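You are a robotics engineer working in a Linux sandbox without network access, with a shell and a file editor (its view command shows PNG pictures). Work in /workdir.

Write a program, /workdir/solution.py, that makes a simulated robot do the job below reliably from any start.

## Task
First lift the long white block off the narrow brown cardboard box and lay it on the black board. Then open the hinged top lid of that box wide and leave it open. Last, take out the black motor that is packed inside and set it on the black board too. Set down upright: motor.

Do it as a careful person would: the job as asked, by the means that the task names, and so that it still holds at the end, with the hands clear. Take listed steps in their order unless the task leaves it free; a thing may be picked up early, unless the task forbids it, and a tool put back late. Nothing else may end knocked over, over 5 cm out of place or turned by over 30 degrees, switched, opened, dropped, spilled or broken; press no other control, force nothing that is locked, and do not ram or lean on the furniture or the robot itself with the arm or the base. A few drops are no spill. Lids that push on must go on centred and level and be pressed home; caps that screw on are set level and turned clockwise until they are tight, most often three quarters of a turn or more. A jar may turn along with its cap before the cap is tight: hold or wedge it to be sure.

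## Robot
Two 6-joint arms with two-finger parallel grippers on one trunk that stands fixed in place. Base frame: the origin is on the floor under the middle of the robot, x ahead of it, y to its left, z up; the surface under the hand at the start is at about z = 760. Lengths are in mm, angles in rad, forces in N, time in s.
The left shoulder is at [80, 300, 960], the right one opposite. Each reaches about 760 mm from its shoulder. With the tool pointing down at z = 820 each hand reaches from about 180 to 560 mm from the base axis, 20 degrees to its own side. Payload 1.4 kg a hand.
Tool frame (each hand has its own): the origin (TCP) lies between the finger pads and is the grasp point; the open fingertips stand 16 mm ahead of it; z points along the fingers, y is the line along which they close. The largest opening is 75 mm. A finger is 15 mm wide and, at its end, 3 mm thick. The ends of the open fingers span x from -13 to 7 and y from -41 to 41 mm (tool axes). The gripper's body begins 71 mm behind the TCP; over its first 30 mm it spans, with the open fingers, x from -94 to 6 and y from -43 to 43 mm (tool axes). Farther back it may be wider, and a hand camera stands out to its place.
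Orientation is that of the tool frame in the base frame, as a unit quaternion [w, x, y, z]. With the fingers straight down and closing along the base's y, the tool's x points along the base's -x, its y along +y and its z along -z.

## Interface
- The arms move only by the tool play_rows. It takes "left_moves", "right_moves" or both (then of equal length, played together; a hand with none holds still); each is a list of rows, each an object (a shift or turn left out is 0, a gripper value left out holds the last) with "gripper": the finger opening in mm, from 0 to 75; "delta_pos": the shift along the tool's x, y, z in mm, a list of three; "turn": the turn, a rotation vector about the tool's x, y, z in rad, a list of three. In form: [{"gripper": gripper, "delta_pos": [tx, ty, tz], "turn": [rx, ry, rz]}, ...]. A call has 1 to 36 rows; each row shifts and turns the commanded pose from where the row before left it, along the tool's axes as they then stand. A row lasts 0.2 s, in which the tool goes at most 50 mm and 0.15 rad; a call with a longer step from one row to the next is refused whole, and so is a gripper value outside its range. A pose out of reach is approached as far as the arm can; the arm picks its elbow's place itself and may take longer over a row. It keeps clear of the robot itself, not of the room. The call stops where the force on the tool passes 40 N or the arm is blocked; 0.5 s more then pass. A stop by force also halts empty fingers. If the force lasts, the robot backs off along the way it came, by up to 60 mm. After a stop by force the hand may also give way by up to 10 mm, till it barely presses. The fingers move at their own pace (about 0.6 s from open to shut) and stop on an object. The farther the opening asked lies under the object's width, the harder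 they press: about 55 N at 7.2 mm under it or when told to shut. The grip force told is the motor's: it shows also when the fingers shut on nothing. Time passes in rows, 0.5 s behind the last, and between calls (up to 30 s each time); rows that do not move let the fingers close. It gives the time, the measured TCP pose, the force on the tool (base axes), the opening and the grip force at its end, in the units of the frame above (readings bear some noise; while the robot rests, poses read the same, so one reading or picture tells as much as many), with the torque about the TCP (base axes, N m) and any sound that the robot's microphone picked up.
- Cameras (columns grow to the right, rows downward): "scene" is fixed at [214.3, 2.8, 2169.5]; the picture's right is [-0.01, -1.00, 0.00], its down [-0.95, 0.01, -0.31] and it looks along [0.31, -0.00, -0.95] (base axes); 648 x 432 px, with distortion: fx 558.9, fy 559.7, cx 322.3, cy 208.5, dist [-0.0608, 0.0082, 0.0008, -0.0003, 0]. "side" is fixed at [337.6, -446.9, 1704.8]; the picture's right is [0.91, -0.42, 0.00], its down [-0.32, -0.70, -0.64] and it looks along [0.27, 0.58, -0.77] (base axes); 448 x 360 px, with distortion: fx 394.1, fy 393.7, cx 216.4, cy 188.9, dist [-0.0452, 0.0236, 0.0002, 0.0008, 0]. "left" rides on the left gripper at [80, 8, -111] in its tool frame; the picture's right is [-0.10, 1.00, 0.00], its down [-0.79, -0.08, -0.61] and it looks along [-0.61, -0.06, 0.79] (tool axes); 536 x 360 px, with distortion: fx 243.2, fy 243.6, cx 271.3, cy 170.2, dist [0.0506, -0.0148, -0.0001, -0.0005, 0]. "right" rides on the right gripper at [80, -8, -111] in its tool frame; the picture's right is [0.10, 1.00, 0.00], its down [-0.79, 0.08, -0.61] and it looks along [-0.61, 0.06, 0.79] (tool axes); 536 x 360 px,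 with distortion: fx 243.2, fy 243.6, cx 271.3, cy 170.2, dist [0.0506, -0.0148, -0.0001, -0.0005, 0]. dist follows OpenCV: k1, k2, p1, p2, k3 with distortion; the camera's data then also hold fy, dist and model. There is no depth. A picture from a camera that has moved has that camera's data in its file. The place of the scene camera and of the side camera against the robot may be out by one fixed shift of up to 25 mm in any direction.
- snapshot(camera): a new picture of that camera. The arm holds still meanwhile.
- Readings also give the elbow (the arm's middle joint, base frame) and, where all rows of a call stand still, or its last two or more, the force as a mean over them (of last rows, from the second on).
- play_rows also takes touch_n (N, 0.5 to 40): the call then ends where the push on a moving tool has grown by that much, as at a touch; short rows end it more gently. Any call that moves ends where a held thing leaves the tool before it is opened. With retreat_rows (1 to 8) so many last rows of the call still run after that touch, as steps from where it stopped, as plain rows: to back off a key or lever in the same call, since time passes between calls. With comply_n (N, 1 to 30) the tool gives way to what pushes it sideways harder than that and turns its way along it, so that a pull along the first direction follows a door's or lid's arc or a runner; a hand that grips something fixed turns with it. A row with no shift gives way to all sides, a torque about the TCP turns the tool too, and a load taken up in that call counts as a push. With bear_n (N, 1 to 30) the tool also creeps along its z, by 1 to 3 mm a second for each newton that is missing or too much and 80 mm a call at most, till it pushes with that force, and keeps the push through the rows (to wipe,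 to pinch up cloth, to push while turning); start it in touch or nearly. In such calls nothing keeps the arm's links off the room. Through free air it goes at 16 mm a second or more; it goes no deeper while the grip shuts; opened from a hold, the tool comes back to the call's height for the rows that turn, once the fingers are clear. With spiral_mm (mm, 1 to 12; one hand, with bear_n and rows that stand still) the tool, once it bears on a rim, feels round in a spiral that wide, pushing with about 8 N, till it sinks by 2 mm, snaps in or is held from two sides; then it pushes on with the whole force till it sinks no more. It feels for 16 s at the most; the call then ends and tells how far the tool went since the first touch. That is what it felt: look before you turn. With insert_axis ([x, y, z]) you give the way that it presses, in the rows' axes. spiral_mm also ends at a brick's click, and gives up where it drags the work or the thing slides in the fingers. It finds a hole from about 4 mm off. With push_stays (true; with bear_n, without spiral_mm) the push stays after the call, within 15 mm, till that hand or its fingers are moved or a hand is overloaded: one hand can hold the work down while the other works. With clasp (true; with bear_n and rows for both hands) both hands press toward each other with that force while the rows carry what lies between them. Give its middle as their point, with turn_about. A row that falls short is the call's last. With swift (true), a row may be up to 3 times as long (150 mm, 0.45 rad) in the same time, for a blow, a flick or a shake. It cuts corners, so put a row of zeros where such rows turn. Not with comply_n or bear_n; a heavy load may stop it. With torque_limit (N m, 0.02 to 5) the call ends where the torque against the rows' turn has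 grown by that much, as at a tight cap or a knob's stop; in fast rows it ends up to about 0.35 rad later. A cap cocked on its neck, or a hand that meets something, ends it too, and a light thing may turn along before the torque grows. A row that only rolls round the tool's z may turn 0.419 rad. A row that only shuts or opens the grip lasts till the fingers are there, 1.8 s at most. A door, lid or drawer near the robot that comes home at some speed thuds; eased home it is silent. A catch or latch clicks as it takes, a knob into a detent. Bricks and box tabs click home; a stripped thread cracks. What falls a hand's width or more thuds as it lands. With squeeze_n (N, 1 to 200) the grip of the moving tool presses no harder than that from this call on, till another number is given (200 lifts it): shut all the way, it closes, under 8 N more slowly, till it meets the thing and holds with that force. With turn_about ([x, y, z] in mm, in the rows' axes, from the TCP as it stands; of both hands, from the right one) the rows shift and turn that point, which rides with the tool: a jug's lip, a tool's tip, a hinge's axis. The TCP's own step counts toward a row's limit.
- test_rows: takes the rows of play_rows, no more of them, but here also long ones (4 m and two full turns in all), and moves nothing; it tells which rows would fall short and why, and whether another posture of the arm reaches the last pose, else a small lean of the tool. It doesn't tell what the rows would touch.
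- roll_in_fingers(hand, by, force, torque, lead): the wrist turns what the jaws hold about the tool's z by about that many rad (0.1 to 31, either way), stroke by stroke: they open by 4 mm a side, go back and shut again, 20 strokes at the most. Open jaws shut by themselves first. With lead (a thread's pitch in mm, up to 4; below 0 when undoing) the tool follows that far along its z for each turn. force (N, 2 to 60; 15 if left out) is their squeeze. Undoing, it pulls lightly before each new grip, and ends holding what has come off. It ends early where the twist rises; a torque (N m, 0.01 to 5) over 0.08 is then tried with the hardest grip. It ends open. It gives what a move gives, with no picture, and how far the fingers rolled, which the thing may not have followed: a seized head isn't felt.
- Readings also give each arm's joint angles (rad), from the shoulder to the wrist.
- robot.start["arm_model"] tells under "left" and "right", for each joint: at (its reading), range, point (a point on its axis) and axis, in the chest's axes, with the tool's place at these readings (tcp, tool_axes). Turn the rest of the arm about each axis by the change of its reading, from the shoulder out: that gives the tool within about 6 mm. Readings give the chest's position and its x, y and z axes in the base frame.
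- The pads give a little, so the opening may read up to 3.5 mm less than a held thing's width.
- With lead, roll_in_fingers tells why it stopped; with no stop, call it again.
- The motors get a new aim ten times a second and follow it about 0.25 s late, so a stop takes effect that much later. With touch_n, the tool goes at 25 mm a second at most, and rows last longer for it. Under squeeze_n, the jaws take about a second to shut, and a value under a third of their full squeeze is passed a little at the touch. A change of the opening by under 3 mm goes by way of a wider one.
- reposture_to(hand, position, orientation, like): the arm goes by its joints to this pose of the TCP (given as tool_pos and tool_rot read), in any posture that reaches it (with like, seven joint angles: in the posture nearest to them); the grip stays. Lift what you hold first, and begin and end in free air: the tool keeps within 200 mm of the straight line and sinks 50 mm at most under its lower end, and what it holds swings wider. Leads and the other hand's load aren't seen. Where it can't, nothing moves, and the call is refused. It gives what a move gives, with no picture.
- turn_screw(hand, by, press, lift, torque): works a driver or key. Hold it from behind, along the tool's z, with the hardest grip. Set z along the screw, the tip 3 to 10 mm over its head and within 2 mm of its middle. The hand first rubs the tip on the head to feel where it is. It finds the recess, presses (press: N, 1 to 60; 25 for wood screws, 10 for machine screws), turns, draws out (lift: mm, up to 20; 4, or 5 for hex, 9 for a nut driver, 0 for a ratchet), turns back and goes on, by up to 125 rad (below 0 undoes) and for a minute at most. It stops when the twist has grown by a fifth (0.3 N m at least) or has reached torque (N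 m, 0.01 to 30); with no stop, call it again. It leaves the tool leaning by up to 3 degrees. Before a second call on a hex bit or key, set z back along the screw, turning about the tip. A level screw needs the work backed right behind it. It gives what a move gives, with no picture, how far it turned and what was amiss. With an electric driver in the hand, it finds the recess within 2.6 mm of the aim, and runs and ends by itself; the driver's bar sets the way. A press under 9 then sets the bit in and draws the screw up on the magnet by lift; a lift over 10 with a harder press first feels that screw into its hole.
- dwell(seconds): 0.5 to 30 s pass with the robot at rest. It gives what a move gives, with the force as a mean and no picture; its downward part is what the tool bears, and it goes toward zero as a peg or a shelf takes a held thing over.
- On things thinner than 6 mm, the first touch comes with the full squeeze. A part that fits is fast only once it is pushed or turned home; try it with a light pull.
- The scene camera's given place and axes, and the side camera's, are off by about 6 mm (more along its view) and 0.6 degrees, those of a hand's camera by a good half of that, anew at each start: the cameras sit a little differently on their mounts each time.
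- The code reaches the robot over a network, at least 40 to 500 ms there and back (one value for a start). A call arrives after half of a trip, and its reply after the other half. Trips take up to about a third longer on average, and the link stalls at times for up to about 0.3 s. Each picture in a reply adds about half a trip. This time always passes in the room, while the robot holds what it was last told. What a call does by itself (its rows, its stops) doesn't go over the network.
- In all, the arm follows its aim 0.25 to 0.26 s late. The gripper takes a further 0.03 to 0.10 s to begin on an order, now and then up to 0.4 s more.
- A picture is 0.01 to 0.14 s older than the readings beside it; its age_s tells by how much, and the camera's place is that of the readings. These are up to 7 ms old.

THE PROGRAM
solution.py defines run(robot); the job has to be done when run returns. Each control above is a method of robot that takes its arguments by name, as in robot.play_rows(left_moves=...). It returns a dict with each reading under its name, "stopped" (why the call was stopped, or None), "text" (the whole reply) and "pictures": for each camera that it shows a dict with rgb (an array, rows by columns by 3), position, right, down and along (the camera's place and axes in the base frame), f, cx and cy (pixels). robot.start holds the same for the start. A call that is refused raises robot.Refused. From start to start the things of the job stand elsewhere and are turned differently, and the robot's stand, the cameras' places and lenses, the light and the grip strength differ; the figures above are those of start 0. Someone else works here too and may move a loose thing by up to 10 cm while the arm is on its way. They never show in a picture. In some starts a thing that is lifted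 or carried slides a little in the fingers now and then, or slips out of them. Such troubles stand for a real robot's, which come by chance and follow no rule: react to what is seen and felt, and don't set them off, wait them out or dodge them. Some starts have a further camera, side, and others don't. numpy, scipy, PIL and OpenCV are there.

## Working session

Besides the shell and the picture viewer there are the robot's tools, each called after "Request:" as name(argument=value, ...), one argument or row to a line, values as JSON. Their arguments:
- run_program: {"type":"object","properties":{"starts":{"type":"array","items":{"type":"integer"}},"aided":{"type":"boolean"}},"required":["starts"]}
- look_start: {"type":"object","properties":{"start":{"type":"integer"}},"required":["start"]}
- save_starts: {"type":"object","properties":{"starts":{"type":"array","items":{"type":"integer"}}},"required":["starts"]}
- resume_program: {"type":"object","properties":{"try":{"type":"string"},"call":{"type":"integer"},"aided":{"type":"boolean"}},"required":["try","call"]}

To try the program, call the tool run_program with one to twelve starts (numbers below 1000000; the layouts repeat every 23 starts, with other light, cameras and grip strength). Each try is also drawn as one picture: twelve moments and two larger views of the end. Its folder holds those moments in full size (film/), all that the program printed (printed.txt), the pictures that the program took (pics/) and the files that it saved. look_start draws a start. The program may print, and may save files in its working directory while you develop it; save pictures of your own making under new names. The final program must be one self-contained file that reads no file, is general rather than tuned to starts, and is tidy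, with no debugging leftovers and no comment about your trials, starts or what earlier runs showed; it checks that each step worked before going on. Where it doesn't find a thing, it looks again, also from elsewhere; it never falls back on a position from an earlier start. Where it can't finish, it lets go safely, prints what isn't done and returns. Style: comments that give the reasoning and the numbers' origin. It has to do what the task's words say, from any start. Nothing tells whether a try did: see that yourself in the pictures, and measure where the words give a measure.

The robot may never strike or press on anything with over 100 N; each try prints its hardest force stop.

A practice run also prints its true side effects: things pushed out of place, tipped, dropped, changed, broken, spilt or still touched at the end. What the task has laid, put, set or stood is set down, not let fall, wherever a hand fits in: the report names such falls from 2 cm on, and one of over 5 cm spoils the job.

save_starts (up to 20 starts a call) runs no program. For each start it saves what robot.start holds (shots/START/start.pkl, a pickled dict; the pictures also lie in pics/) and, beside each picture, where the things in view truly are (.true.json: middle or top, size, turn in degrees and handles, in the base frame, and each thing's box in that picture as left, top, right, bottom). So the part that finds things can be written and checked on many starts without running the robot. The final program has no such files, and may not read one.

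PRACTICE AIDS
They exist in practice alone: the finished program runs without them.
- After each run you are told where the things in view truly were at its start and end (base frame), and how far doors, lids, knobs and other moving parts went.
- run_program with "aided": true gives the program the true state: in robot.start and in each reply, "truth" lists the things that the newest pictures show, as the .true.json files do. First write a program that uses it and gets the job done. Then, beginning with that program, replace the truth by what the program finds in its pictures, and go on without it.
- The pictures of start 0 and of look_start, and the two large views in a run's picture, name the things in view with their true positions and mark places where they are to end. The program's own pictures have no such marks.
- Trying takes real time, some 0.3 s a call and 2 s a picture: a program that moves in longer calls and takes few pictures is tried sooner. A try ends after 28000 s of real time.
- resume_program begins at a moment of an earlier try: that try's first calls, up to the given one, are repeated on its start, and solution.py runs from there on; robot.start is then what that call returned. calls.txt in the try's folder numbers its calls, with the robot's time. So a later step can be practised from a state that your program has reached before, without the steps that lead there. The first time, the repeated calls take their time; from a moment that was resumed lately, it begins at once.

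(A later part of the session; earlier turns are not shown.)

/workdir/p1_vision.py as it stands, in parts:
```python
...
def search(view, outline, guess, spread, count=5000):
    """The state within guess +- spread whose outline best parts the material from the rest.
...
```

```bash
cd /workdir && for s in 40 44 46 50; do echo == $s; awk '/> plan_grip motor/{f=1} f' runs/022_start$s/log.txt | grep -v "fit \['BOARD" | cut -c1-210 | head -42; done
```

```text
== 40
> plan_grip motor
< plan_grip [ 0.1 -4.  50.5] head -0 lean 23 roll 0 14.0
   t115 mv 3 tip [540.  165.4 933.7] aim [543.1 169.1 933. ] lean 22 bend 28 F [-10   3  -4] op 14.0  
   t116 mv 1 tip [558.2 169.2 910.9] aim [555.1 169.1 907. ] lean 24 bend 30 F [-6  0 -1] op 14.0  
  view 24 block [588,24,785] top 793 | board [584,-76] -92 | lid 134.7 | motor [584,163,796] 90 0 | box [583,163,816] 90 0
     fit ['OPEN_BOX']  [584.1 169.7 755.7  -0. ] [ 0.1 -0.7] 1.00 37
     fit ['MOTOR_TOP']  [584.3 169.8 758.7 -90.1] [ 0. -0.] 1.00 40
   t118 mv 7 tip [581.3 171.2 834.1] aim [580.3 169.7 833.7] lean 23 bend 35 F [-5  1  0] op 14.0  
  view 25 block [588,24,785] top 793 | board [584,-76] -92 | lid 134.7 | motor [584,163,796] 90 0 | box [583,163,816] 90 0
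     fit ['OPEN_BOX']  [584.6 170.  755.4  -0.1] [0.1 0.1] 1.00 32
     fit ['MOTOR_TOP']  [585.2 170.  758.1 -90. ] [ 0.  -0.1] 0.97 40
   t119 mv 3 tip [580.9 169.6 817.5] aim [581.2 169.9 817.6] lean 23 bend 37 F [1 0 3] op 14.0  
   t120 mv 1 tip [581.5 170.1 815.8] aim [580.9 169.6 814.5] lean 23 bend 37 F [ 0 -1  2] op 14.0  
   t121 mv 1 tip [581.2 170.4 811.5] aim [581.5 170.1 812.8] lean 23 bend 37 F [0 2 2] op 14.0  
   t122 mv 1 tip [582.1 170.4 809.9] aim [581.2 170.4 809.5] lean 23 bend 38 F [0 0 1] op 14.0  
   t122 mv 1 tip [582.2 169.9 808.9] aim [582.1 170.4 808.7] lean 23 bend 38 F [ 0 -1  2] op 14.0  
   t123 mv 1 tip [582.3 170.  808.9] aim [582.2 169.9 810.9] lean 23 bend 38 F [-3  1  0] op 14.0  
   t124 grip 1 tip [581.9 169.1 808.7] aim None lean 23 bend 38 F [-7  2  1] op 3.9  
< pick True
> put
> choose_spot
< choose_spot [494.8  54.6 773.   -0.1]
   t127 mv 12 tip [540.3 172.3 909.4] aim [533.9 170.  944. ] lean 22 bend 37 F [-3  0  0] op 0.0 stopped in row 12 (left hand): the held thing left the tool; the commanded pose is now the measured one 
   t128 grip 1 tip [540.3 172.4 909.4] aim None lean 22 bend 37 F [-2  0 -1] op 0.0  
< put False
   t129 grip 1 tip [540.2 172.9 908.7] aim None lean 21 bend 37 F [1 0 1] op 30.2  
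== 44
> plan_grip motor
< plan_grip [ 0.  -4.  50.5] head 1 lean 29 roll 0 14.0
   t111 mv 4 tip [578.8 154.8 935.2] aim [583.7 161.5 933. ] lean 29 bend 36 F [-12   3  -2] op 13.2  
   t112 mv 1 tip [588.  162.3 912. ] aim [583.7 161.5 909.5] lean 29 bend 41 F [ 6 -2  3] op 13.2  
  view 21 block [550,-13,785] top 793 | board [493,-116] -98 | lid 145.9 | motor [591,160,796] 90 0 | box [591,160,816] 90 0
     fit ['OPEN_BOX']  [589.9 160.5 763.4   1.1] [-0.1 -1.2] 0.97 39
     fit ['MOTOR_TOP']  [589.1 160.8 766.9 -89. ] [ 0. -0.] 1.00 40
   t114 mv 6 tip [583.9 164.  837.7] aim [585.1 160.8 841.9] lean 28 bend 56 F [ 2 -1  1] op 13.2  
  view 22 block [550,-13,785] top 793 | board [493,-116] -98 | lid 145.9 | motor [591,160,796] 90 0 | box [591,160,816] 90 0
     fit ['OPEN_BOX']  [591.  159.6 762.2   0.9] [0.3 0.7] 0.95 38
     fit ['MOTOR_TOP']  [591.8 159.6 764.8 -88.7] [ 0. -0.] 0.97 30
   t115 mv 1 tip [586.8 161.4 840.7] aim [587.8 159.5 839.8] lean 29 bend 55 F [-6  3  0] op 13.2  
  view 23 block [550,-13,785] top 793 | board [493,-116] -98 | lid 145.9 | motor [591,160,796] 90 0 | box [591,160,816] 90 0
     fit ['OPEN_BOX']  [590.1 157.7 762.    0.8] [0.1 0.1] 0.97 38
     fit ['MOTOR_TOP']  [589.7 157.5 764.9 -88.9] [ 0.  -0.2] 0.97 40
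   t116 mv 1 tip [586.5 158.9 839.9] aim [585.7 157.4 839.9] lean 29 bend 55 F [-3  2  0] op 13.2  
  view 24 block [550,-13,785] top 793 | board [493,-116] -98 | lid 145.9 | motor [591,160,796] 90 0 | box [591,160,816] 90 0
     fit ['OPEN_BOX']  [590.1 157.  762.    0.7] [-0.2 -0.1] 0.97 38
     fit ['MOTOR_TOP']  [589.9 157.  764.8 -89.2] [ 0.  -0.2] 0.97 40
   t118 mv 2 tip [587.8 156.5 829.1] aim [585.9 156.9 824.3] lean 29 bend 56 F [1 1 3] op 13.2  
   t119 mv 1 tip [587.2 156.6 826.2] aim [587.8 156.5 826.1] lean 29 bend 56 F [0 1 2] op 13.2  
   t120 mv 1 tip [587.2 155.7 822.8] aim [587.2 156.6 823.2] lean 29 bend 56 F [2 0 2] op 13.2  
   t120 mv 1 tip [587.1 155.6 820.5] aim [587.2 155.7 819.8] lean 29 bend 57 F [1 1 2] op 13.2  
   t121 mv 1 tip [587.4 155.6 817.1] aim [587.1 155.6 817.5] lean 29 bend 57 F [0 1 2] op 13.2  
   t122 mv 1 tip [587.7 155.6 815.8] aim [587.4 155.6 815.8] lean 29 bend 57 F [0 0 2] op 13.2  
   t123 mv 1 tip [587.  155.6 815.2] aim [587.7 155.6 817.8] lean 29 bend 57 F [0 1 2] op 13.2  
   t124 grip 1 tip [587.1 156.1 815.2] aim None lean 29 bend 57 F [-2  1  1] op 4.3  
< pick True
> put
> choose_spot
< choose_spot [432.4   1.9 780.4   0.7]
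   t128 mv 12 tip [587.5 157.  930.9] aim [587.  157.  950.3] lean 29 bend 34 F [ 2 -1  2] op 0.3 stopped in row 12 (left hand): the held thing left the tool; the commanded pose is now the measured one 
   t128 grip 1 tip [587.4 157.  930.7] aim None lean 29 bend 34 F [1 0 1] op 0.3  
< put False
   t129 grip 1 tip [587.2 157.1 925.5] aim None lean 29 bend 35 F [ 4 -2  1] op 30.1  
== 46
> plan_grip motor
< plan_grip [ 0.  -4.  50.5] head 0 lean 23 roll 0 14.0
   t124 mv 3 tip [565.2 155.8 933.8] aim [566.4 160.  933. ] lean 23 bend 29 F [ 1  0 -1] op 13.9  
   t124 mv 1 tip [580.6 158.1 914. ] aim [578.4 160.  910.1] lean 24 bend 29 F [-4  1  0] op 13.9  
  view 28 block [457,-119,785] top 793 | board [515,-78] -170 | lid 146.1 | motor [582,163,796] 90 0 | box [580,163,816] 90 0
     fit ['OPEN_BOX']  [580.5 164.1 762.6   0.3] [ 0.3 -0.5] 0.97 34
     fit ['MOTOR_TOP']  [584.3 163.9 763.9 -89.8] [-0. -0.] 1.00 40
   t127 mv 7 tip [580.5 165.5 835.2] aim [580.3 163.9 838.9] lean 23 bend 45 F [ 5 -1  1] op 13.9  
  view 29 block [457,-119,785] top 793 | board [515,-78] -170 | lid 146.1 | motor [582,163,796] 90 0 | box [580,163,816] 90 0
     fit ['OPEN_BOX']  [581.  164.4 763.1   0.3] [-0.2 -0. ] 0.93 28
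     fit ['MOTOR_TOP']  [583.3 164.2 765.  -89.7] [ 0.  -0.1] 0.94 36
   t128 mv 2 tip [578.9 165.5 822.8] aim [579.3 164.2 824.5] lean 23 bend 48 F [ 5 -1  1] op 13.9  
   t129 mv 1 tip [579.3 164.9 821.1] aim [578.9 165.5 819.8] lean 23 bend 48 F [ 3 -1  1] op 13.9  
   t130 mv 1 tip [580.4 165.1 820.1] aim [579.3 164.9 818.1] lean 23 bend 49 F [2 0 1] op 13.9  
   t131 mv 1 tip [579.6 165.2 817.3] aim [580.4 165.1 817.1] lean 23 bend 49 F [2 0 2] op 13.9  
   t132 mv 1 tip [579.6 164.9 816.4] aim [579.6 165.2 816. ] lean 23 bend 49 F [-2  0  1] op 13.9  
   t132 mv 1 tip [580.  165.3 815.7] aim [579.6 164.9 815.2] lean 23 bend 50 F [ 4 -2  3] op 13.9  
   t133 mv 1 tip [579.4 165.1 815.4] aim [580.  165.3 817.7] lean 23 bend 50 F [-4  2 -1] op 13.9  
   t134 grip 1 tip [579.  164.3 815.3] aim None lean 23 bend 50 F [-3  1  0] op 4.1  
< pick True
> put
> choose_spot
< choose_spot [414.9 -27.9 782.8   0.3]
   t138 mv 12 tip [547.8 168.2 922.6] aim [555.  164.4 951.4] lean 19 bend 33 F [ 0  1 -7] op 4.0  
   t139 mv 3 tip [554.1 165.5 954.1] aim [555.  164.4 951.4] lean 23 bend 31 F [14 -4  0] op 4.0  
   t142 mv 12 tip [447.3 -26.5 956.7] aim [447.1 -27.1 951.4] lean 24 bend 32 F [-7  6 -8] op 4.0  
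  view 30 block [457,-119,785] top 793 | board [515,-78] -170 | lid 146.2 | motor [453,-21,937] 90 3 | box [580,163,816] 90 0
   t144 mv 6 tip [414.3 -26.5 854.5] aim [410.9 -27.9 863.1] lean 23 bend 63 F [ 4 -4 -3] op 4.0  
  view 31 block [457,-119,785] top 793 | board [515,-78] -170 | lid 146.2 | motor [422,-19,834] 90 2 | box [580,163,816] 90 0
   t146 mv 2 tip [411.8 -25.8 843.1] aim [410.9 -27.9 845.1] lean 23 bend 67 F [ 5 -5 -4] op 4.0  
   t147 mv 5 tip [411.9 -44.7 869.9] aim [411.8 -40.8 857.8] lean 23 bend 51 F [ 0 -1 -3] op 4.0  
   t149 mv 10 tip [422.8 -56.1 868.5] aim [411.8 -40.8 857.8] lean 24 bend 18 F [-10  13  -7] op 4.0  
   t150 mv 1 tip [421.4 -54.5 865.2] aim [422.8 -56.1 865.5] lean 24 bend 18 F [ 0  2 -3] op 4.0  
   t150 mv 1 tip [413.1 -46.2 851.1] aim [421.4 -54.5 862.2] lean 24 bend 20 F [ 5 -5 -3] op 4.0  
   t151 mv 1 tip [413.4 -47.  848.6] aim [413.1 -46.2 848.1] lean 24 bend 21 F [ 5 -7 -2] op 4.0  
   t152 mv 1 tip [412.2 -45.9 844.2] aim [413.4 -47.  845.6] lean 24 bend 22 F [ 7 -6 -4] op 4.0  
   t153 mv 1 tip [412.8 -46.  840.5] aim [412.2 -45.9 841.2] lean 24 bend 23 F [ 0  0 -3] op 4.0  
   t154 mv 1 tip [412.3 -46.1 837.6] aim [412.8 -46.  837.5] lean 24 bend 24 F [ 8 -9 -2] op 4.0  
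   t155 mv 1 tip [412.  -46.3 834.7] aim [412.3 -46.1 834.6] lean 24 bend 25 F [-3  5 -4] op 4.0  
   t156 mv 1 tip [413.5 -46.7 833.9] aim [412.  -46.3 832. ] lean 24 bend 25 F [ 3 -4 -3] op 4.0  
   t157 mv 1 tip [413.5 -46.8 831.6] aim [413.5 -46.7 831.7] lean 24 bend 26 F [ 8 -8 -2] op 4.0  
   t158 mv 1 tip [413.6 -46.9 831.5] aim [413.5 -46.8 830.4] lean 24 bend 26 F [  8 -10  -1] op 4.0  
== 50
> plan_grip motor
< plan_grip [ 0.  -4.  50.5] head 1 lean 26 roll 0 14.0
   t153 mv 4 tip [582.3 209.7 932.6] aim [585.  211.4 933. ] lean 25 bend 41 F [-11   1  -2] op 14.4  
   t154 mv 1 tip [586.8 207.9 909.2] aim [585.  211.4 916. ] lean 26 bend 46 F [10 -1  2] op 14.4  
  view 36 block [519,-28,790] top 802 | board [503,-85] -17 | lid 149.2 | motor [589,212,796] 91 0 | box [589,212,816] 91 0
     fit ['OPEN_BOX']  [590.4 211.6 769.5   0.8] [ 0.  -0.8] 0.95 37
     fit ['MOTOR_TOP']  [590.7 212.2 771.8 -89.4] [ 0. -0.] 1.00 40
   t156 mv 6 tip [589.2 212.5 849.9] aim [586.7 212.1 846.8] lean 26 bend 59 F [ 3 -1  2] op 14.4  
  view 37 block [519,-28,790] top 802 | board [503,-85] -17 | lid 149.2 | motor [589,212,796] 91 0 | box [589,212,816] 91 0
     fit ['OPEN_BOX']  [590.3 212.9 769.3   0.8] [0.9 0.1] 0.97 36
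     fit ['MOTOR_TOP']  [590.2 212.7 771.8 -89.4] [ 0.  -0.1] 0.97 40
   t157 mv 1 tip [586.8 214.1 846. ] aim [586.2 212.6 846.8] lean 26 bend 59 F [0 0 0] op 14.4  
  view 38 block [519,-28,790] top 802 | board [503,-85] -17 | lid 149.2 | motor [589,212,796] 91 0 | box [589,212,816] 91 0
     fit ['OPEN_BOX']  [589.7 210.6 769.1   0.8] [0.4 0.3] 0.97 35
     fit ['MOTOR_TOP']  [590.2 210.  771.9 -89.2] [ 0.  -0.1] 0.97 40
   t158 mv 1 tip [583.  212.2 845.1] aim [586.2 209.9 846.9] lean 26 bend 59 F [-3  1 -1] op 14.4  
  view 39 block [519,-28,790] top 802 | board [503,-85] -17 | lid 149.2 | motor [589,212,796] 91 0 | box [589,212,816] 91 0
     fit ['OPEN_BOX']  [589.1 209.4 768.6   0.6] [-0.1  0. ] 0.97 35
     fit ['MOTOR_TOP']  [589.4 208.9 771.4 -89.4] [ 0.  -0.1] 0.97 40
   t159 mv 1 tip [588.5 208.3 853.8] aim [585.4 208.8 846.4] lean 27 bend 58 F [-6  1 -1] op 14.4  
  view 40 block [519,-28,790] top 802 | board [503,-85] -17 | lid 149.2 | motor [589,212,796] 91 0 | box [589,212,816] 91 0
     fit ['OPEN_BOX']  [589.4 209.1 768.4   0.7] [-0.2 -0.1] 0.97 36
     fit ['MOTOR_TOP']  [589.4 208.7 771.2 -89.2] [ 0. -0.] 0.97 40
   t160 mv 1 tip [587.4 208.3 850.2] aim [585.4 208.6 846.2] lean 26 bend 58 F [2 0 2] op 14.4  
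  view 41 block [519,-28,790] top 802 | board [503,-85] -17 | lid 149.2 | motor [589,212,796] 91 0 | box [589,212,816] 91 0
     fit ['OPEN_BOX']  [589.4 209.1 768.5   0.6] [-0.1 -0. ] 0.97 36
     fit ['MOTOR_TOP']  [589.9 208.5 770.8 -89.5] [ 0.  -0.1] 0.97 40
   t161 mv 3 tip [586.1 209.1 830.6] aim [585.9 208.5 830.3] lean 26 bend 61 F [0 1 2] op 14.4  
   t162 mv 1 tip [585.4 209.3 828.3] aim [586.1 209.1 827.6] lean 26 bend 61 F [0 0 1] op 14.4  
   t163 mv 1 tip [585.4 209.2 825.4] aim [585.4 209.3 825.3] lean 26 bend 61 F [ 0 -1  1] op 14.4  
   t163 mv 1 tip [585.8 209.2 823.8] aim [585.4 209.2 822.6] lean 26 bend 61 F [0 0 2] op 14.4  
   t164 mv 1 tip [584.4 208.8 821.2] aim [585.8 209.2 822.1] lean 26 bend 62 F [0 0 2] op 14.4  
   t165 mv 1 tip [584.4 209.  821.4] aim [584.4 208.8 823.2] lean 26 bend 62 F [0 0 1] op 14.4  
   t166 grip 1 tip [584.5 209.  821.3] aim None lean 26 bend 62 F [1 0 2] op 4.3  
< pick True
> put
> choose_spot
< choose_spot [427.   11.2 783.9 -19.4]
   t169 mv 12 tip [577.7 211.5 939.3] aim [584.5 209.  956.9] lean 23 bend 35 F [-7  2 -6] op 4.3  
   t170 mv 2 tip [582.  208.5 942.4] aim [584.5 209.  956.9] lean 24 bend 35 F [ 2  1 -5] op 4.3  
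   t171 mv 2 tip [583.5 208.2 955. ] aim [584.5 209.  956.9] lean 25 bend 34 F [ 9 -1 -2] op 4.3  
   t174 mv 11 tip [515.6  16.3 966.7] aim [513.9  14.3 956.9] lean 27 bend 32 F [-11   8  -8] op 4.3  
```

```bash
cd /workdir && ls runs/022_start44 | head -80 | tr '\n' ' '; ls runs/022_start44/film; tail -5 runs/022_start44/calls.txt | cut -c1-400; grep -h "left the tool" -r runs/*/log.txt | cut -c1-200; grep -l "left the tool" -r runs/*/log.txt
```

```text
calls.txt film film.png log.txt ov001.jpg ov002_left.jpg ov003_left.jpg ov004_left.jpg ov005_left.jpg ov006_left.jpg ov007_left.jpg ov008_left.jpg ov009_left.jpg ov010_left.jpg ov011_left.jpg ov012_left.jpg ov013_left.jpg ov014_left.jpg ov015_left.jpg ov018_left.jpg ov019_left.jpg ov020_left.jpg ov021_left.jpg ov022_left.jpg ov023_left.jpg ov024_left.jpg pics printed.txt solution.py view003.pkl view004.pkl view005.pkl view006.pkl view007.pkl view008.pkl view009.pkl view010.pkl view011.pkl view012.pkl view013.pkl view014.pkl view015.pkl view016.pkl view017.pkl view018.pkl view019.pkl view020.pkl view021.pkl view022.pkl view023.pkl view024.pkl 00_0s.png
01_10s.png
02_22s.png
03_33s.png
04_45s.png
05_60s.png
06_72s.png
07_83s.png
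08_95s.png
09_107s.png
10_121s.png
11_129s.png
104 123.1 s play_rows
105 124.2 s play_rows
106 127.5 s play_rows
107 128.3 s play_rows
108 129.4 s play_rows
   t78 mv 4 tip [516.5 161.5 898.5] aim [517.4 160.2 902.2] lean 22 bend 57 F [0 0 0] op 51.5 stopped in row 4 (left hand): the held thing left the tool; the commanded pose is now the measured one 
   t111 mv 5 tip [507.8 163.  884.9] aim [510.6 162.3 902.2] lean 22 bend 63 F [-1  0  0] op 60.6 stopped in row 5 (left hand): the held thing left the tool; the commanded pose is now the measured one
   t36 mv 8 tip [535.7  21.5 902.3] aim [535.1  21.1 894. ] lean 32 bend 29 F [ 6 -3  3] op 1.6 stopped in row 8 (left hand): the held thing left the tool; the commanded pose is now the measured one 
   t38 mv 8 tip [579.8  70.8 935.4] aim [575.4  70.4 917.6] lean 29 bend 28 F [-12   5  -3] op 3.3 stopped in row 8 (left hand): the held thing left the tool; the commanded pose is now the measured on
   t154 mv 6 tip [473.5 -41.9 885.5] aim [463.5 -35.4 862.9] lean 26 bend 38 F [1 0 0] op 0.0 stopped in row 6 (left hand): the held thing left the tool; the commanded pose is now the measured one 
   t122 mv 12 tip [569.5 215.3 922.1] aim [569.1 212.7 954.8] lean 21 bend 40 F [2 0 1] op 0.3 stopped in row 12 (left hand): the held thing left the tool; the commanded pose is now the measured one 
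   t62 mv 5 tip [511.6 158.2 889.2] aim [516.1 157.6 915. ] lean 22 bend 63 F [ 0 -1  1] op 61.5 stopped in row 4 (left hand): the held thing left the tool; the commanded pose is now the measured one 
   t79 mv 5 tip [513.9 159.3 888.9] aim [515.7 158.1 916.6] lean 22 bend 64 F [ 7 -5  2] op 60.2 stopped in row 4 (left hand): the held thing left the tool; the commanded pose is now the measured one 
   t45 mv 13 tip [522.1  71.6 899.9] aim [465.9 -41.1 903.8] lean 22 bend 45 F [-3  1 -2] op 0.1 stopped in row 9 (left hand): the held thing left the tool; the commanded pose is now the measured one 
   t127 mv 12 tip [540.3 172.3 909.4] aim [533.9 170.  944. ] lean 22 bend 37 F [-3  0  0] op 0.0 stopped in row 12 (left hand): the held thing left the tool; the commanded pose is now the measured on
   t128 mv 12 tip [587.5 157.  930.9] aim [587.  157.  950.3] lean 29 bend 34 F [ 2 -1  2] op 0.3 stopped in row 12 (left hand): the held thing left the tool; the commanded pose is now the measured on
   t39 mv 13 tip [516.9  62.2 894.4] aim [462.8 -39.  903.3] lean 22 bend 40 F [-5  3 -2] op 0.0 stopped in row 9 (left hand): the held thing left the tool; the commanded pose is now the measured one 
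runs/017_start10/log.txt
runs/019_start40/log.txt
runs/019_start42/log.txt
runs/019_start43/log.txt
runs/019_start50/log.txt
runs/020_start43/log.txt
runs/020_start50/log.txt
runs/022_start40/log.txt
runs/022_start44/log.txt
runs/022_start50/log.txt
```

View /workdir/runs/022_start44/film.png

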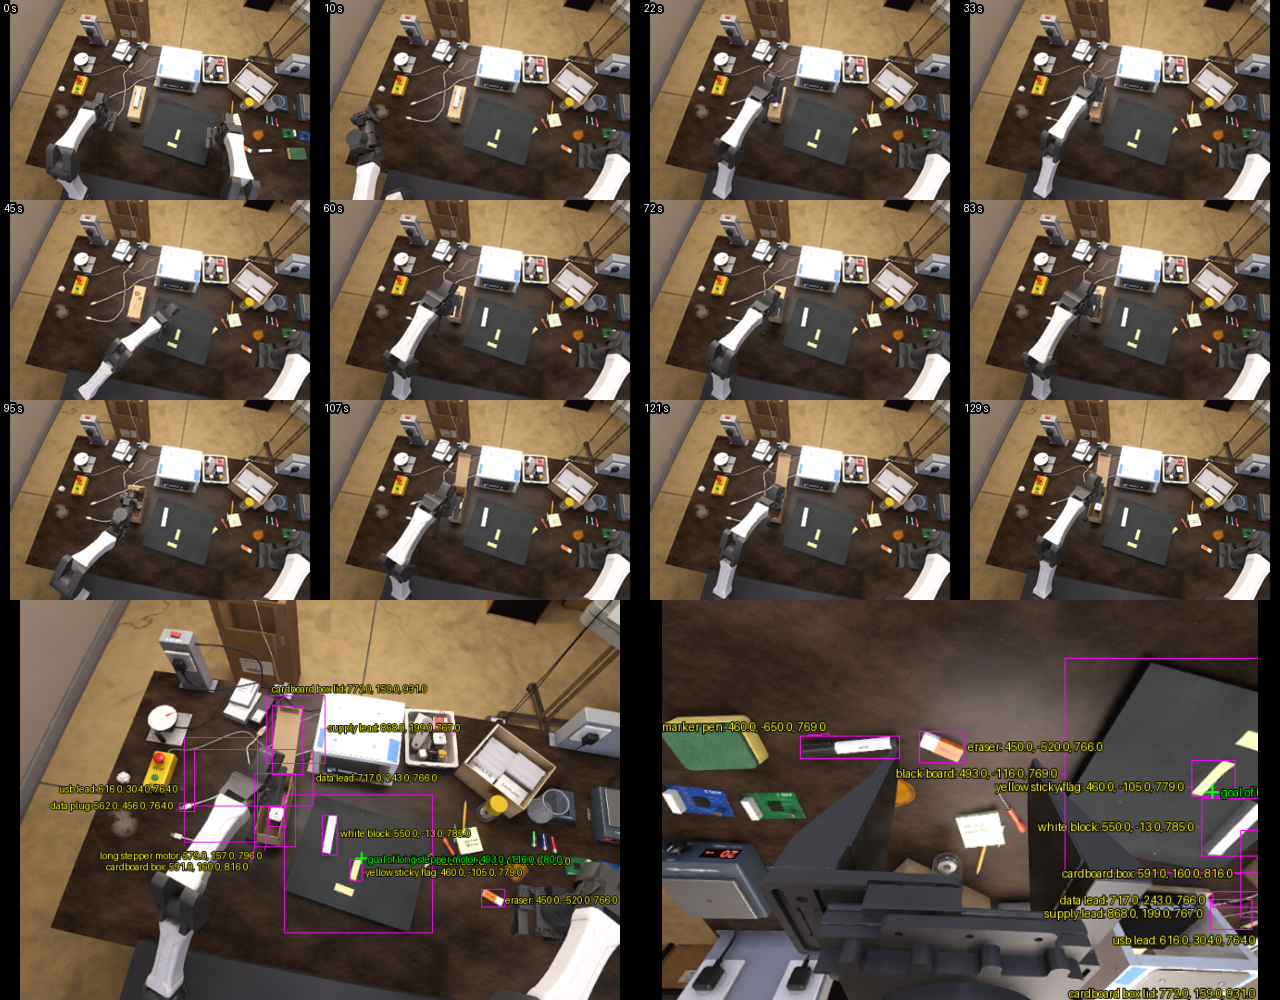

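```bash
cd /workdir && for d in runs/01[6-9]_* runs/02*; do [ -f $d/log.txt ] || continue; python3 - "$d" <<'E'
import sys,re
d=sys.argv[1]
t=open(d+'/log.txt').read().split('\n')
last=None
import numpy as np
for i,l in enumerate(t):
    m=re.search(r"MOTOR_TOP'\] W? *\[([^\]]*)\]",l)
    if m: last=np.array(m.group(1).split(),float)
    m=re.search(r"grip 1 tip \[([^\]]*)\].*lean (\d+).* op ([\d.]+)",l)
    if m and last is not None and 2<float(m.group(3))<7:
        tip=np.array(m.group(1).split(),float)
        nxt=[x for x in t[i+1:i+40] if ' mv ' in x or 'grip' in x][:4]
        print(d[5:],'rel',np.round(tip-last[:3],1),'lean',m.group(2),'op',m.group(3),[ (re.search(r'op ([\d.]+)',x).group(1)+('!' if 'left the' in x else '')) for x in nxt])
        last=None
E
done
```

```text
018_start10 rel [ 0.7  1.  50. ] lean 22 op 4.3 ['4.3', '4.3', '4.3', '4.3']
018_start11 rel [ 0.6  0.3 47.5] lean 22 op 4.6 ['4.6', '4.6', '4.6', '4.6']
018_start13 rel [ 3.1  0.4 50.1] lean 23 op 4.4 ['4.4', '4.4', '4.4', '4.4']
018_start14 rel [ 1.   0.6 50.3] lean 24 op 4.2 ['4.3', '4.3', '4.3', '4.3']
018_start16 rel [ 2.   0.4 49.7] lean 23 op 4.6 ['4.6', '4.6', '4.6', '4.6']
018_start18 rel [ 3.5  0.2 49.3] lean 23 op 4.3 ['4.5', '4.5', '4.5', '4.4']
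018_start2 rel [-1.6  0.9 50.2] lean 22 op 4.5 ['4.5', '4.5', '4.5', '4.5']
018_start22 rel [ 1.5 -0.4 49.5] lean 22 op 4.3 ['4.4', '0.0', '30.2', '30.2']
018_start4 rel [ 3.   0.6 49.5] lean 22 op 4.2 ['4.3', '4.3', '4.3', '4.6']
018_start6 rel [ 1.3  0.7 49.1] lean 22 op 4.2 ['4.2', '4.2', '4.4', '4.4']
018_start8 rel [-0.7  0.5 49.2] lean 22 op 4.5 ['4.5', '4.5', '4.5', '4.5']
018_start9 rel [-0.5  0.2 50.9] lean 23 op 4.1 ['4.1', '4.1', '3.9', '3.9']
019_start41 rel [ 2.4  0.8 49.3] lean 22 op 4.3 ['4.3', '4.3', '4.5', '4.5']
019_start43 rel [ 4.1  0.1 49.6] lean 23 op 4.0 ['4.0', '4.0', '4.4', '0.0!']
019_start44 rel [ 1.5  1.9 49.7] lean 22 op 4.4 ['4.4', '4.4', '4.7', '4.7']
019_start45 rel [ 2.   0.1 49.8] lean 22 op 4.0 ['4.0', '4.0', '4.0', '4.0']
019_start46 rel [ 1.7  0.7 50.1] lean 22 op 4.4 ['4.4', '4.4', '4.4', '4.4']
019_start47 rel [ 1.9  2.6 50.7] lean 22 op 4.2 ['4.2', '4.5', '4.5', '4.5']
019_start48 rel [ 3.9  0.1 51.3] lean 24 op 4.1 ['4.1', '4.1', '4.1', '4.1']
019_start49 rel [ 2.4 -0.1 49. ] lean 28 op 4.6 ['4.7', '4.7', '4.7', '4.7']
019_start50 rel [ 4.1 -0.1 49.9] lean 23 op 4.0 ['0.3!', '29.9', '29.9', '74.8']
019_start50 rel [ 8.1 -3.2 49.8] lean 24 op 3.7 ['3.5', '3.5', '3.5', '3.5']
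019_start51 rel [ 4.   0.  48.1] lean 23 op 4.1 ['4.1', '4.1', '4.1', '4.1']
020_start22 rel [-2.6  0.2 50.5] lean 23 op 3.9 ['3.9', '3.9', '3.9', '3.9']
020_start42 rel [ 1.7 -0.6 48.9] lean 22 op 4.1 ['4.1', '4.1', '4.1', '4.1']
020_start43 rel [-3.8 -0.4 49.6] lean 23 op 4.1 ['4.1', '4.1', '4.1', '4.1']
020_start45 rel [-3.   0.6 49.6] lean 23 op 4.4 ['4.4', '4.4', '4.4', '4.4']
021_start40 rel [-2.3  0.3 49.9] lean 27 op 4.4 ['4.4', '4.4', '4.4', '4.4']
021_start44 rel [-2.3 -1.2 49.4] lean 26 op 4.4 ['4.4', '4.4', '4.4', '4.4']
021_start47 rel [-1.1 -0.4 50.2] lean 30 op 4.0 ['4.0', '4.0', '4.0', '4.0']
021_start50 rel [-2.  -0.4 50.5] lean 26 op 4.0 ['4.0', '4.0', '4.0', '4.0']
022_start40 rel [-3.3 -0.9 50.6] lean 23 op 3.9 ['0.0!', '0.0', '30.2']
022_start44 rel [-2.8 -0.9 50.4] lean 29 op 4.3 ['0.3!', '0.3', '30.1']
022_start46 rel [-4.3  0.1 50.3] lean 23 op 4.1 ['4.0', '4.0', '4.0', '4.0']
022_start50 rel [-5.4  0.5 50.5] lean 26 op 4.3 ['4.3', '4.3', '4.3', '4.3']
```

```bash
cd /workdir && ls runs/022_start50/*.pkl | tail -5; tail -40 runs/022_start50/log.txt | cut -c1-200; cat t10.py off.py mont.py; ls runs/022_start50/pics | tail
```

```text
runs/022_start50/view043.pkl
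runs/022_start50/view044.pkl
runs/022_start50/view045.pkl
runs/022_start50/view046.pkl
runs/022_start50/view047.pkl
   t170 mv 2 tip [582.  208.5 942.4] aim [584.5 209.  956.9] lean 24 bend 35 F [ 2  1 -5] op 4.3  
   t171 mv 2 tip [583.5 208.2 955. ] aim [584.5 209.  956.9] lean 25 bend 34 F [ 9 -1 -2] op 4.3  
   t174 mv 11 tip [515.6  16.3 966.7] aim [513.9  14.3 956.9] lean 27 bend 32 F [-11   8  -8] op 4.3  
  view 42 block [519,-28,790] top 802 | board [503,-85] -17 | lid 149.3 | motor [523,23,939] 70 2 | box [589,212,816] 91 0
     fit ['BOARD_TOP']  [498.8 -93.5 771.4 -16.4] [-0.2 -0.2] 1.00 28
   t176 mv 7 tip [424.2  14.6 853.6] aim [423.2  12.5 864.3] lean 25 bend 81 F [ 8 -5 -4] op 4.3  
  view 43 block [519,-28,790] top 802 | board [503,-85] -17 | lid 149.3 | motor [434,26,825] 70 2 | box [589,212,816] 91 0
     fit ['BOARD_TOP']  [495.7 -94.2 770.2 -16.8] [-1.2  0.6] 0.98 44
   t177 mv 1 tip [423.6  12.8 846.3] aim [423.2  12.5 846.3] lean 26 bend 84 F [ 5 -4 -4] op 4.3  
   t180 mv 8 tip [425.2  -4.6 867.6] aim [423.6  -2.2 858.9] lean 27 bend 73 F [-7  3 -4] op 4.3  
   t182 mv 9 tip [425.6  -5.1 855.6] aim [423.6  -2.2 858.9] lean 57 bend 106 F [0 0 0] op 4.3  
   t183 mv 1 tip [423.6  -2.9 850.2] aim [425.6  -5.1 852.6] lean 57 bend 107 F [ 0  0 -2] op 4.3  
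   t183 mv 1 tip [424.   -2.3 846.1] aim [423.6  -2.9 847.2] lean 56 bend 107 F [-1  1 -2] op 4.3  
   t184 mv 1 tip [423.6  -2.9 842.8] aim [424.   -2.3 843.1] lean 56 bend 107 F [ 0  1 -2] op 4.3  
   t185 mv 1 tip [423.9  -3.1 840.4] aim [423.6  -2.9 839.8] lean 56 bend 107 F [ 1  1 -1] op 4.3  
   t186 mv 1 tip [424.6  -4.1 839. ] aim [423.9  -3.1 837.4] lean 57 bend 107 F [-1  2 -1] op 4.3  
   t187 mv 1 tip [425.4  -5.2 838.5] aim [424.6  -4.1 836. ] lean 57 bend 107 F [ 0  1 -2] op 4.3  
   t187 mv 1 tip [426.9  -5.7 838.1] aim [425.4  -5.2 835.5] lean 58 bend 107 F [-1  0  1] op 4.3  
   t188 mv 1 tip [427.4  -7.1 837.6] aim [426.9  -5.7 835.1] lean 58 bend 107 F [-1  3  1] op 4.3  
   t189 mv 1 tip [429.   -7.7 837.3] aim [427.4  -7.1 834.6] lean 59 bend 107 F [0 1 2] op 4.3  
   t190 mv 1 tip [428.5  -7.1 838.8] aim [429.   -7.7 849.8] lean 58 bend 107 F [ 2 -2 -6] op 4.3  
   t191 grip 1 tip [428.9  -5.5 839.8] aim None lean 59 bend 107 F [ 1 -1 -6] op 30.6  
   t193 mv 6 tip [431.   -4.9 907.9] aim [428.9  -5.5 899.8] lean 60 bend 103 F [ 1  0 -2] op 30.6  
< put False
   t193 grip 1 tip [431.   -5.  907.9] aim None lean 60 bend 103 F [ 1  0 -3] op 30.6  
   t194 mv 1 tip [431.4  -5.9 933.3] aim [431.  -5. 933.] lean 60 bend 100 F [ 0  1 -3] op 30.6  
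   t198 mv 13 tip [380.9   9.7 954.2] aim [381.3  13.1 943.5] lean 15 bend 58 F [ 3 -4  2] op 74.3  
  view 44 block [516,-36,790] top 802 | board [503,-85] -17 | lid 149.3 | motor [428,-8,798] 73 90 | box [589,212,816] 91 0
     fit ['BOARD_TOP']  [500.  -96.4 767.5 -17. ] [-0.8  1.3] 1.00 48
   t199 mv 3 tip [ 321.6   35.7 1005.3] aim [ 320.2   35.1 1008.5] lean 13 bend 62 F [-1  1 -1] op 74.3  
  view 45 block [516,-36,790] top 802 | board [503,-85] -17 | lid 149.3 | motor [428,-8,798] 73 90 | box [589,212,816] 91 0
     fit ['BOARD_TOP']  [495.5 -99.3 767.2 -17.2] [-0.6  1.4] 1.00 73
   t200 mv 3 tip [410.8   3.6 940.1] aim [414.2   1.2 933. ] lean 25 bend 68 F [-4  3  0] op 30.4  
   t201 mv 2 tip [417.7  -0.6 889. ] aim [414.2   1.2 888.5] lean 24 bend 74 F [-3  2  2] op 30.4  
  view 46 block [516,-36,790] top 802 | board [503,-85] -17 | lid 149.3 | motor [428,-8,798] 73 90 | box [589,212,816] 91 0
     fit ['BOARD_TOP']  [496.4 -95.2 770.2 -16.8] [-0.3  0.8] 1.00 45
   t202 mv 2 tip [417.6   0.1 922.3] aim [417.7  -0.6 933. ] lean 23 bend 66 F [-3  2 -2] op 30.4  
   t204 mv 2 tip [423.5  -6.3 863.5] aim [423.6  -2.2 853.5] lean 25 bend 76 F [ 2 -2  2] op 30.4  
  view 47 block [516,-36,790] top 802 | board [503,-85] -17 | lid 149.3 | motor [428,-8,798] 73 90 | box [589,212,816] 91 0
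     fit ['BOARD_TOP']  [495.9 -96.2 769.8 -16.8] [-0.5  0.8] 1.00 43
from off import *
def getview(f):
    d=pickle.load(open(f,'rb'));v=View(d['picture'],d['place'],d['axes'],d['pivot']);v.clear=d['clear'];return v,d
if __name__=='__main__':
  for n in (3,4,5,8):
    v,d=getview(f'runs/012_start0/view{n:03d}.pkl');b=locate(v,SHUT_BOX,d['box'],(5,5,4,1.5,1.2));v.straighten(-np.r_[b.tilt,0])
    for sz in (2,.1):
        f=locate(v,BLOCK_SIDES,b.pose+[0,0,115,0],(110,60,sz,90,.3),True);print(within(b.pose,f.pose[:3]),f.pose[3],f.share(),f.seen.sum())
from data import *
import time,sys,types
exec(open('p0_head.py').read()+open('p1_vision.py').read()+open('p2_arm.py').read())
np.set_printoptions(precision=1,suppress=True,linewidth=200)
class Fake:
    def __init__(s,n): s.start=start(n)
    def snapshot(s,camera): return s.r
def load(arm,f):
    r,l=pickle.load(open(f,'rb'));arm.robot.r=r;arm.reading=l;return arm.view()
def overlay(im,view,outline,fit):
    px,_,_=project(view,outline,np.r_[fit.pose,fit.tilt])
    for q,a,g in zip(px,fit.seen,fit.found):
        if a: cv2.circle(im,tuple(np.int32(q*16)),14,(0,200,0) if g else (0,0,255),-1,cv2.LINE_AA,4)
def bgr(v): return np.ascontiguousarray(v.rgb[:,:,::-1].astype(np.uint8))
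import sys,cv2,numpy as np,glob
# usage: mont.py out cols scale files...
out,cols,sc=sys.argv[1],int(sys.argv[2]),float(sys.argv[3]);fs=sys.argv[4:]
ims=[]
for f in fs:
    i=cv2.imread(f)
    if 'left' in f or 'right' in f: i=np.ascontiguousarray(i[::-1,::-1])
    i=cv2.resize(i,(int(536*sc),int(360*sc)),interpolation=cv2.INTER_CUBIC if sc>=1 else cv2.INTER_AREA)
    cv2.putText(i,f.split('/')[-1][:-4],(4,14),0,.5,(0,255,255),1);ims.append(i)
while len(ims)%cols: ims.append(ims[0]*0)
cv2.imwrite(out,np.vstack([np.hstack(ims[i:i+cols]) for i in range(0,len(ims),cols)]))
189_left.json
189_left.png
210_left.json
210_left.png
212_left.json
212_left.png
216_left.json
216_left.png
219_left.json
219_left.png
```

```bash
cd /workdir && python3 mont.py v/a.png 2 1.3 runs/022_start50/pics/21{0,2,6,9}_left.png; awk '/> look_round/{f=1} f' runs/022_start50/log.txt | grep -v "BOARD_TOP" | cut -c1-190 | head -70
```

```text
> look_round block
   t46 mv 3 tip [486.3  85.5 953.1] aim [487.2  83.  941.3] lean 15 bend 33 F [-9  5 -4] op 75.1  
  view 10 block [545,132,772] top 785 | board [503,-85] -17 | lid -0 | box [591,212,816] 91 0
     fit ['BLOCK_FLAT'] W [546.9 115.2 769.2   2.2] [ 0.  -0.1] 0.58 43
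     fit ['BLOCK_ON_EDGE'] W [544.6 119.  767.2   2.1] [0. 0.] 1.00 42
< look_round [544.6 119.  767.2   2.1] (118, 16, 24)
> pick block
> plan_grip block
< plan_grip [-4.  0. -3.] head 2 lean 23 roll 6 44.0
   t49 mv 3 tip [537.3 115.4 935.5] aim [540.7 118.8 933. ] lean 23 bend 33 F [-1  0 -1] op 43.8  
   t50 mv 1 tip [539.3 118.6 905.8] aim [540.7 118.8 914.3] lean 23 bend 39 F [-6  3 -2] op 43.8  
  view 11 block [545,132,772] top 785 | board [503,-85] -17 | lid -0 | box [591,212,816] 91 0
     fit ['BLOCK_ON_EDGE']  [543.6 122.6 769.    2.8] [0. 0.] 1.00 28
   t53 mv 9 tip [544.3 123.2 811.5] aim [539.6 122.4 801. ] lean 25 bend 60 F [-2  0  1] op 43.8  
  view 12 block [545,132,772] top 785 | board [503,-85] -17 | lid -0 | box [591,212,816] 91 0
     fit ['BLOCK_ON_EDGE']  [544.6 126.2 766.8   2.8] [-0.   0.1] 1.00 42
   t54 mv 2 tip [540.2 126.1 797.6] aim [540.6 126.1 798.8] lean 24 bend 60 F [-3  0  1] op 43.8  
  view 13 block [545,132,772] top 785 | board [503,-85] -17 | lid -0 | box [591,212,816] 91 0
     fit ['BLOCK_ON_EDGE']  [544.5 126.5 766.2   2.9] [-0.  0.] 1.00 42
   t55 mv 4 tip [541.4 125.1 773.6] aim [540.5 126.3 772.2] lean 24 bend 62 F [0 1 1] op 43.8  
   t56 mv 1 tip [541.1 125.7 769.8] aim [541.4 125.1 770.6] lean 24 bend 63 F [-2  1  3] op 43.8  
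   t57 mv 1 tip [541.7 125.8 769.1] aim [541.1 125.7 766.8] lean 24 bend 63 F [ 6 -4  2] op 43.7  
   t58 mv 1 tip [541.7 125.8 768.5] aim [541.7 125.8 766.1] lean 24 bend 63 F [ 0 -2  4] op 43.7  
   t58 mv 1 tip [541.6 125.8 768. ] aim [541.7 125.8 765.5] lean 24 bend 63 F [-5  1  6] op 43.7  
   t59 mv 1 tip [541.4 125.4 768.1] aim [541.6 125.8 765. ] lean 24 bend 63 F [-1 -1  7] op 43.7  
   t60 mv 1 tip [541.6 125.8 768.9] aim [541.4 125.4 778.4] lean 24 bend 63 F [-1  0  3] op 43.7  
   t63 grip 1 tip [541.5 125.5 768.6] aim None lean 24 bend 63 F [0 0 2] op 13.7  
< pick True
> put
> choose_spot
< choose_spot [514.3 -34.6 784.5   0.8]
   t65 mv 4 tip [534.5 129.  791.8] aim [541.5 125.5 810.8] lean 23 bend 60 F [-2  0 -3] op 13.7  
   t66 mv 2 tip [542.8 125.4 811.4] aim [541.5 125.5 810.8] lean 24 bend 59 F [ 1 -1 -3] op 11.9  
  view 14 block [546,132,802] top 818 | board [503,-85] -17 | lid -0 | box [591,212,816] 91 0
   t69 mv 9 tip [515.5 -34.7 830.8] aim [510.3 -34.6 816.9] lean 25 bend 36 F [ 2 -1  0] op 11.9  
  view 15 block [522,-22,819] top 837 | board [503,-85] -17 | lid -0 | box [591,212,816] 91 0
   t70 mv 5 tip [509.6 -34.5 802.6] aim [510.3 -34.6 798.9] lean 23 bend 37 F [-4  3  1] op 11.9  
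> touch_down 784.500166295495
   t71 mv 1 tip [510.1 -34.9 801.5] aim [509.6 -34.5 799.6] lean 23 bend 37 F [1 0 2] op 11.9  
   t72 mv 1 tip [510.5 -35.2 800.8] aim [510.1 -34.9 798.5] lean 24 bend 37 F [1 0 2] op 11.9  
   t73 mv 1 tip [511.  -35.9 799.7] aim [510.5 -35.2 797.8] lean 24 bend 38 F [2 1 3] op 11.9  
   t74 mv 1 tip [511.5 -36.  799.2] aim [511.  -35.9 796.7] lean 24 bend 38 F [ 2 -1  4] op 11.9  
   t74 mv 1 tip [512.1 -36.3 798.2] aim [511.5 -36.  796.2] lean 24 bend 38 F [-4  3  4] op 11.8  
   t75 mv 1 tip [513.7 -38.  798.6] aim [512.1 -36.3 795.2] lean 24 bend 38 F [0 0 4] op 11.8  
< touch_down True
   t76 grip 1 tip [511.3 -36.4 787.4] aim None lean 24 bend 39 F [1 0 0] op 43.7  
   t77 mv 3 tip [510.  -35.5 814. ] aim [511.3 -36.4 822.4] lean 23 bend 34 F [ 0  0 -2] op 43.7  
< put True
> rests_on_board block
> look_round block
   t79 mv 5 tip [460.  -34.9 920.1] aim [462.  -35.5 933. ] lean 22 bend 29 F [ 0  0 -3] op 43.7  
   t80 mv 4 tip [416.6 -23.8 948.8] aim [415.  -23.9 941.3] lean 15 bend 31 F [ 6 -5  1] op 74.9  
  view 16 block [519,-28,790] top 802 | board [503,-85] -17 | lid -0 | box [591,212,816] 91 0
     fit ['BLOCK_FLAT'] W [517.2 -47.  785.8  -0.2] [-0.  -0.1] 0.58 43
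     fit ['BLOCK_ON_EDGE'] W [515.1 -51.3 781.8  -0.2] [-0.1 -0. ] 0.62 42
     fit ['BLOCK_FLAT'] W [517.2 -47.  785.8  -0.2] [-0.  -0.1] 0.58 43
     fit ['BLOCK_ON_EDGE'] W [515.1 -51.4 781.8  -0.2] [-0.1 -0. ] 0.62 42
   t84 mv 2 tip [ 378.2   -3.8 1003.8] aim [ 377.2   -3.6 1006.3] lean 14 bend 30 F [-2  4 -4] op 74.9  
  view 17 block [519,-28,790] top 802 | board [503,-85] -17 | lid -0 | box [591,212,816] 91 0
     fit ['BLOCK_FLAT'] W [515.8 -60.6 784.5  -0. ] [-0.  -0.1] 0.53 43
     fit ['BLOCK_ON_EDGE'] W [513.1 -53.8 781.9  -1.2] [-0.1  0. ] 0.74 42
     fit ['BLOCK_FLAT'] W [515.9 -60.6 784.5  -0. ] [-0.  -0.1] 0.53 43
     fit ['BLOCK_ON_EDGE'] W [513.1 -53.9 781.8  -1.2] [-0.1  0. ] 0.74 42
< look_round [513.1 -53.8 781.9  -1.2] (118, 16, 24)
< rests_on_board True
< transfer None
> open_lid
> lid_angle
   t89 mv 6 tip [ 474.7  201.6 1006.2] aim [ 478.3  202.3 1001.3] lean 16 bend 45 F [-4  0 -1] op 74.9  
  view 18 block [519,-28,790] top 802 | board [503,-85] -17 | lid -0 | box [591,212,816] 91 0
```

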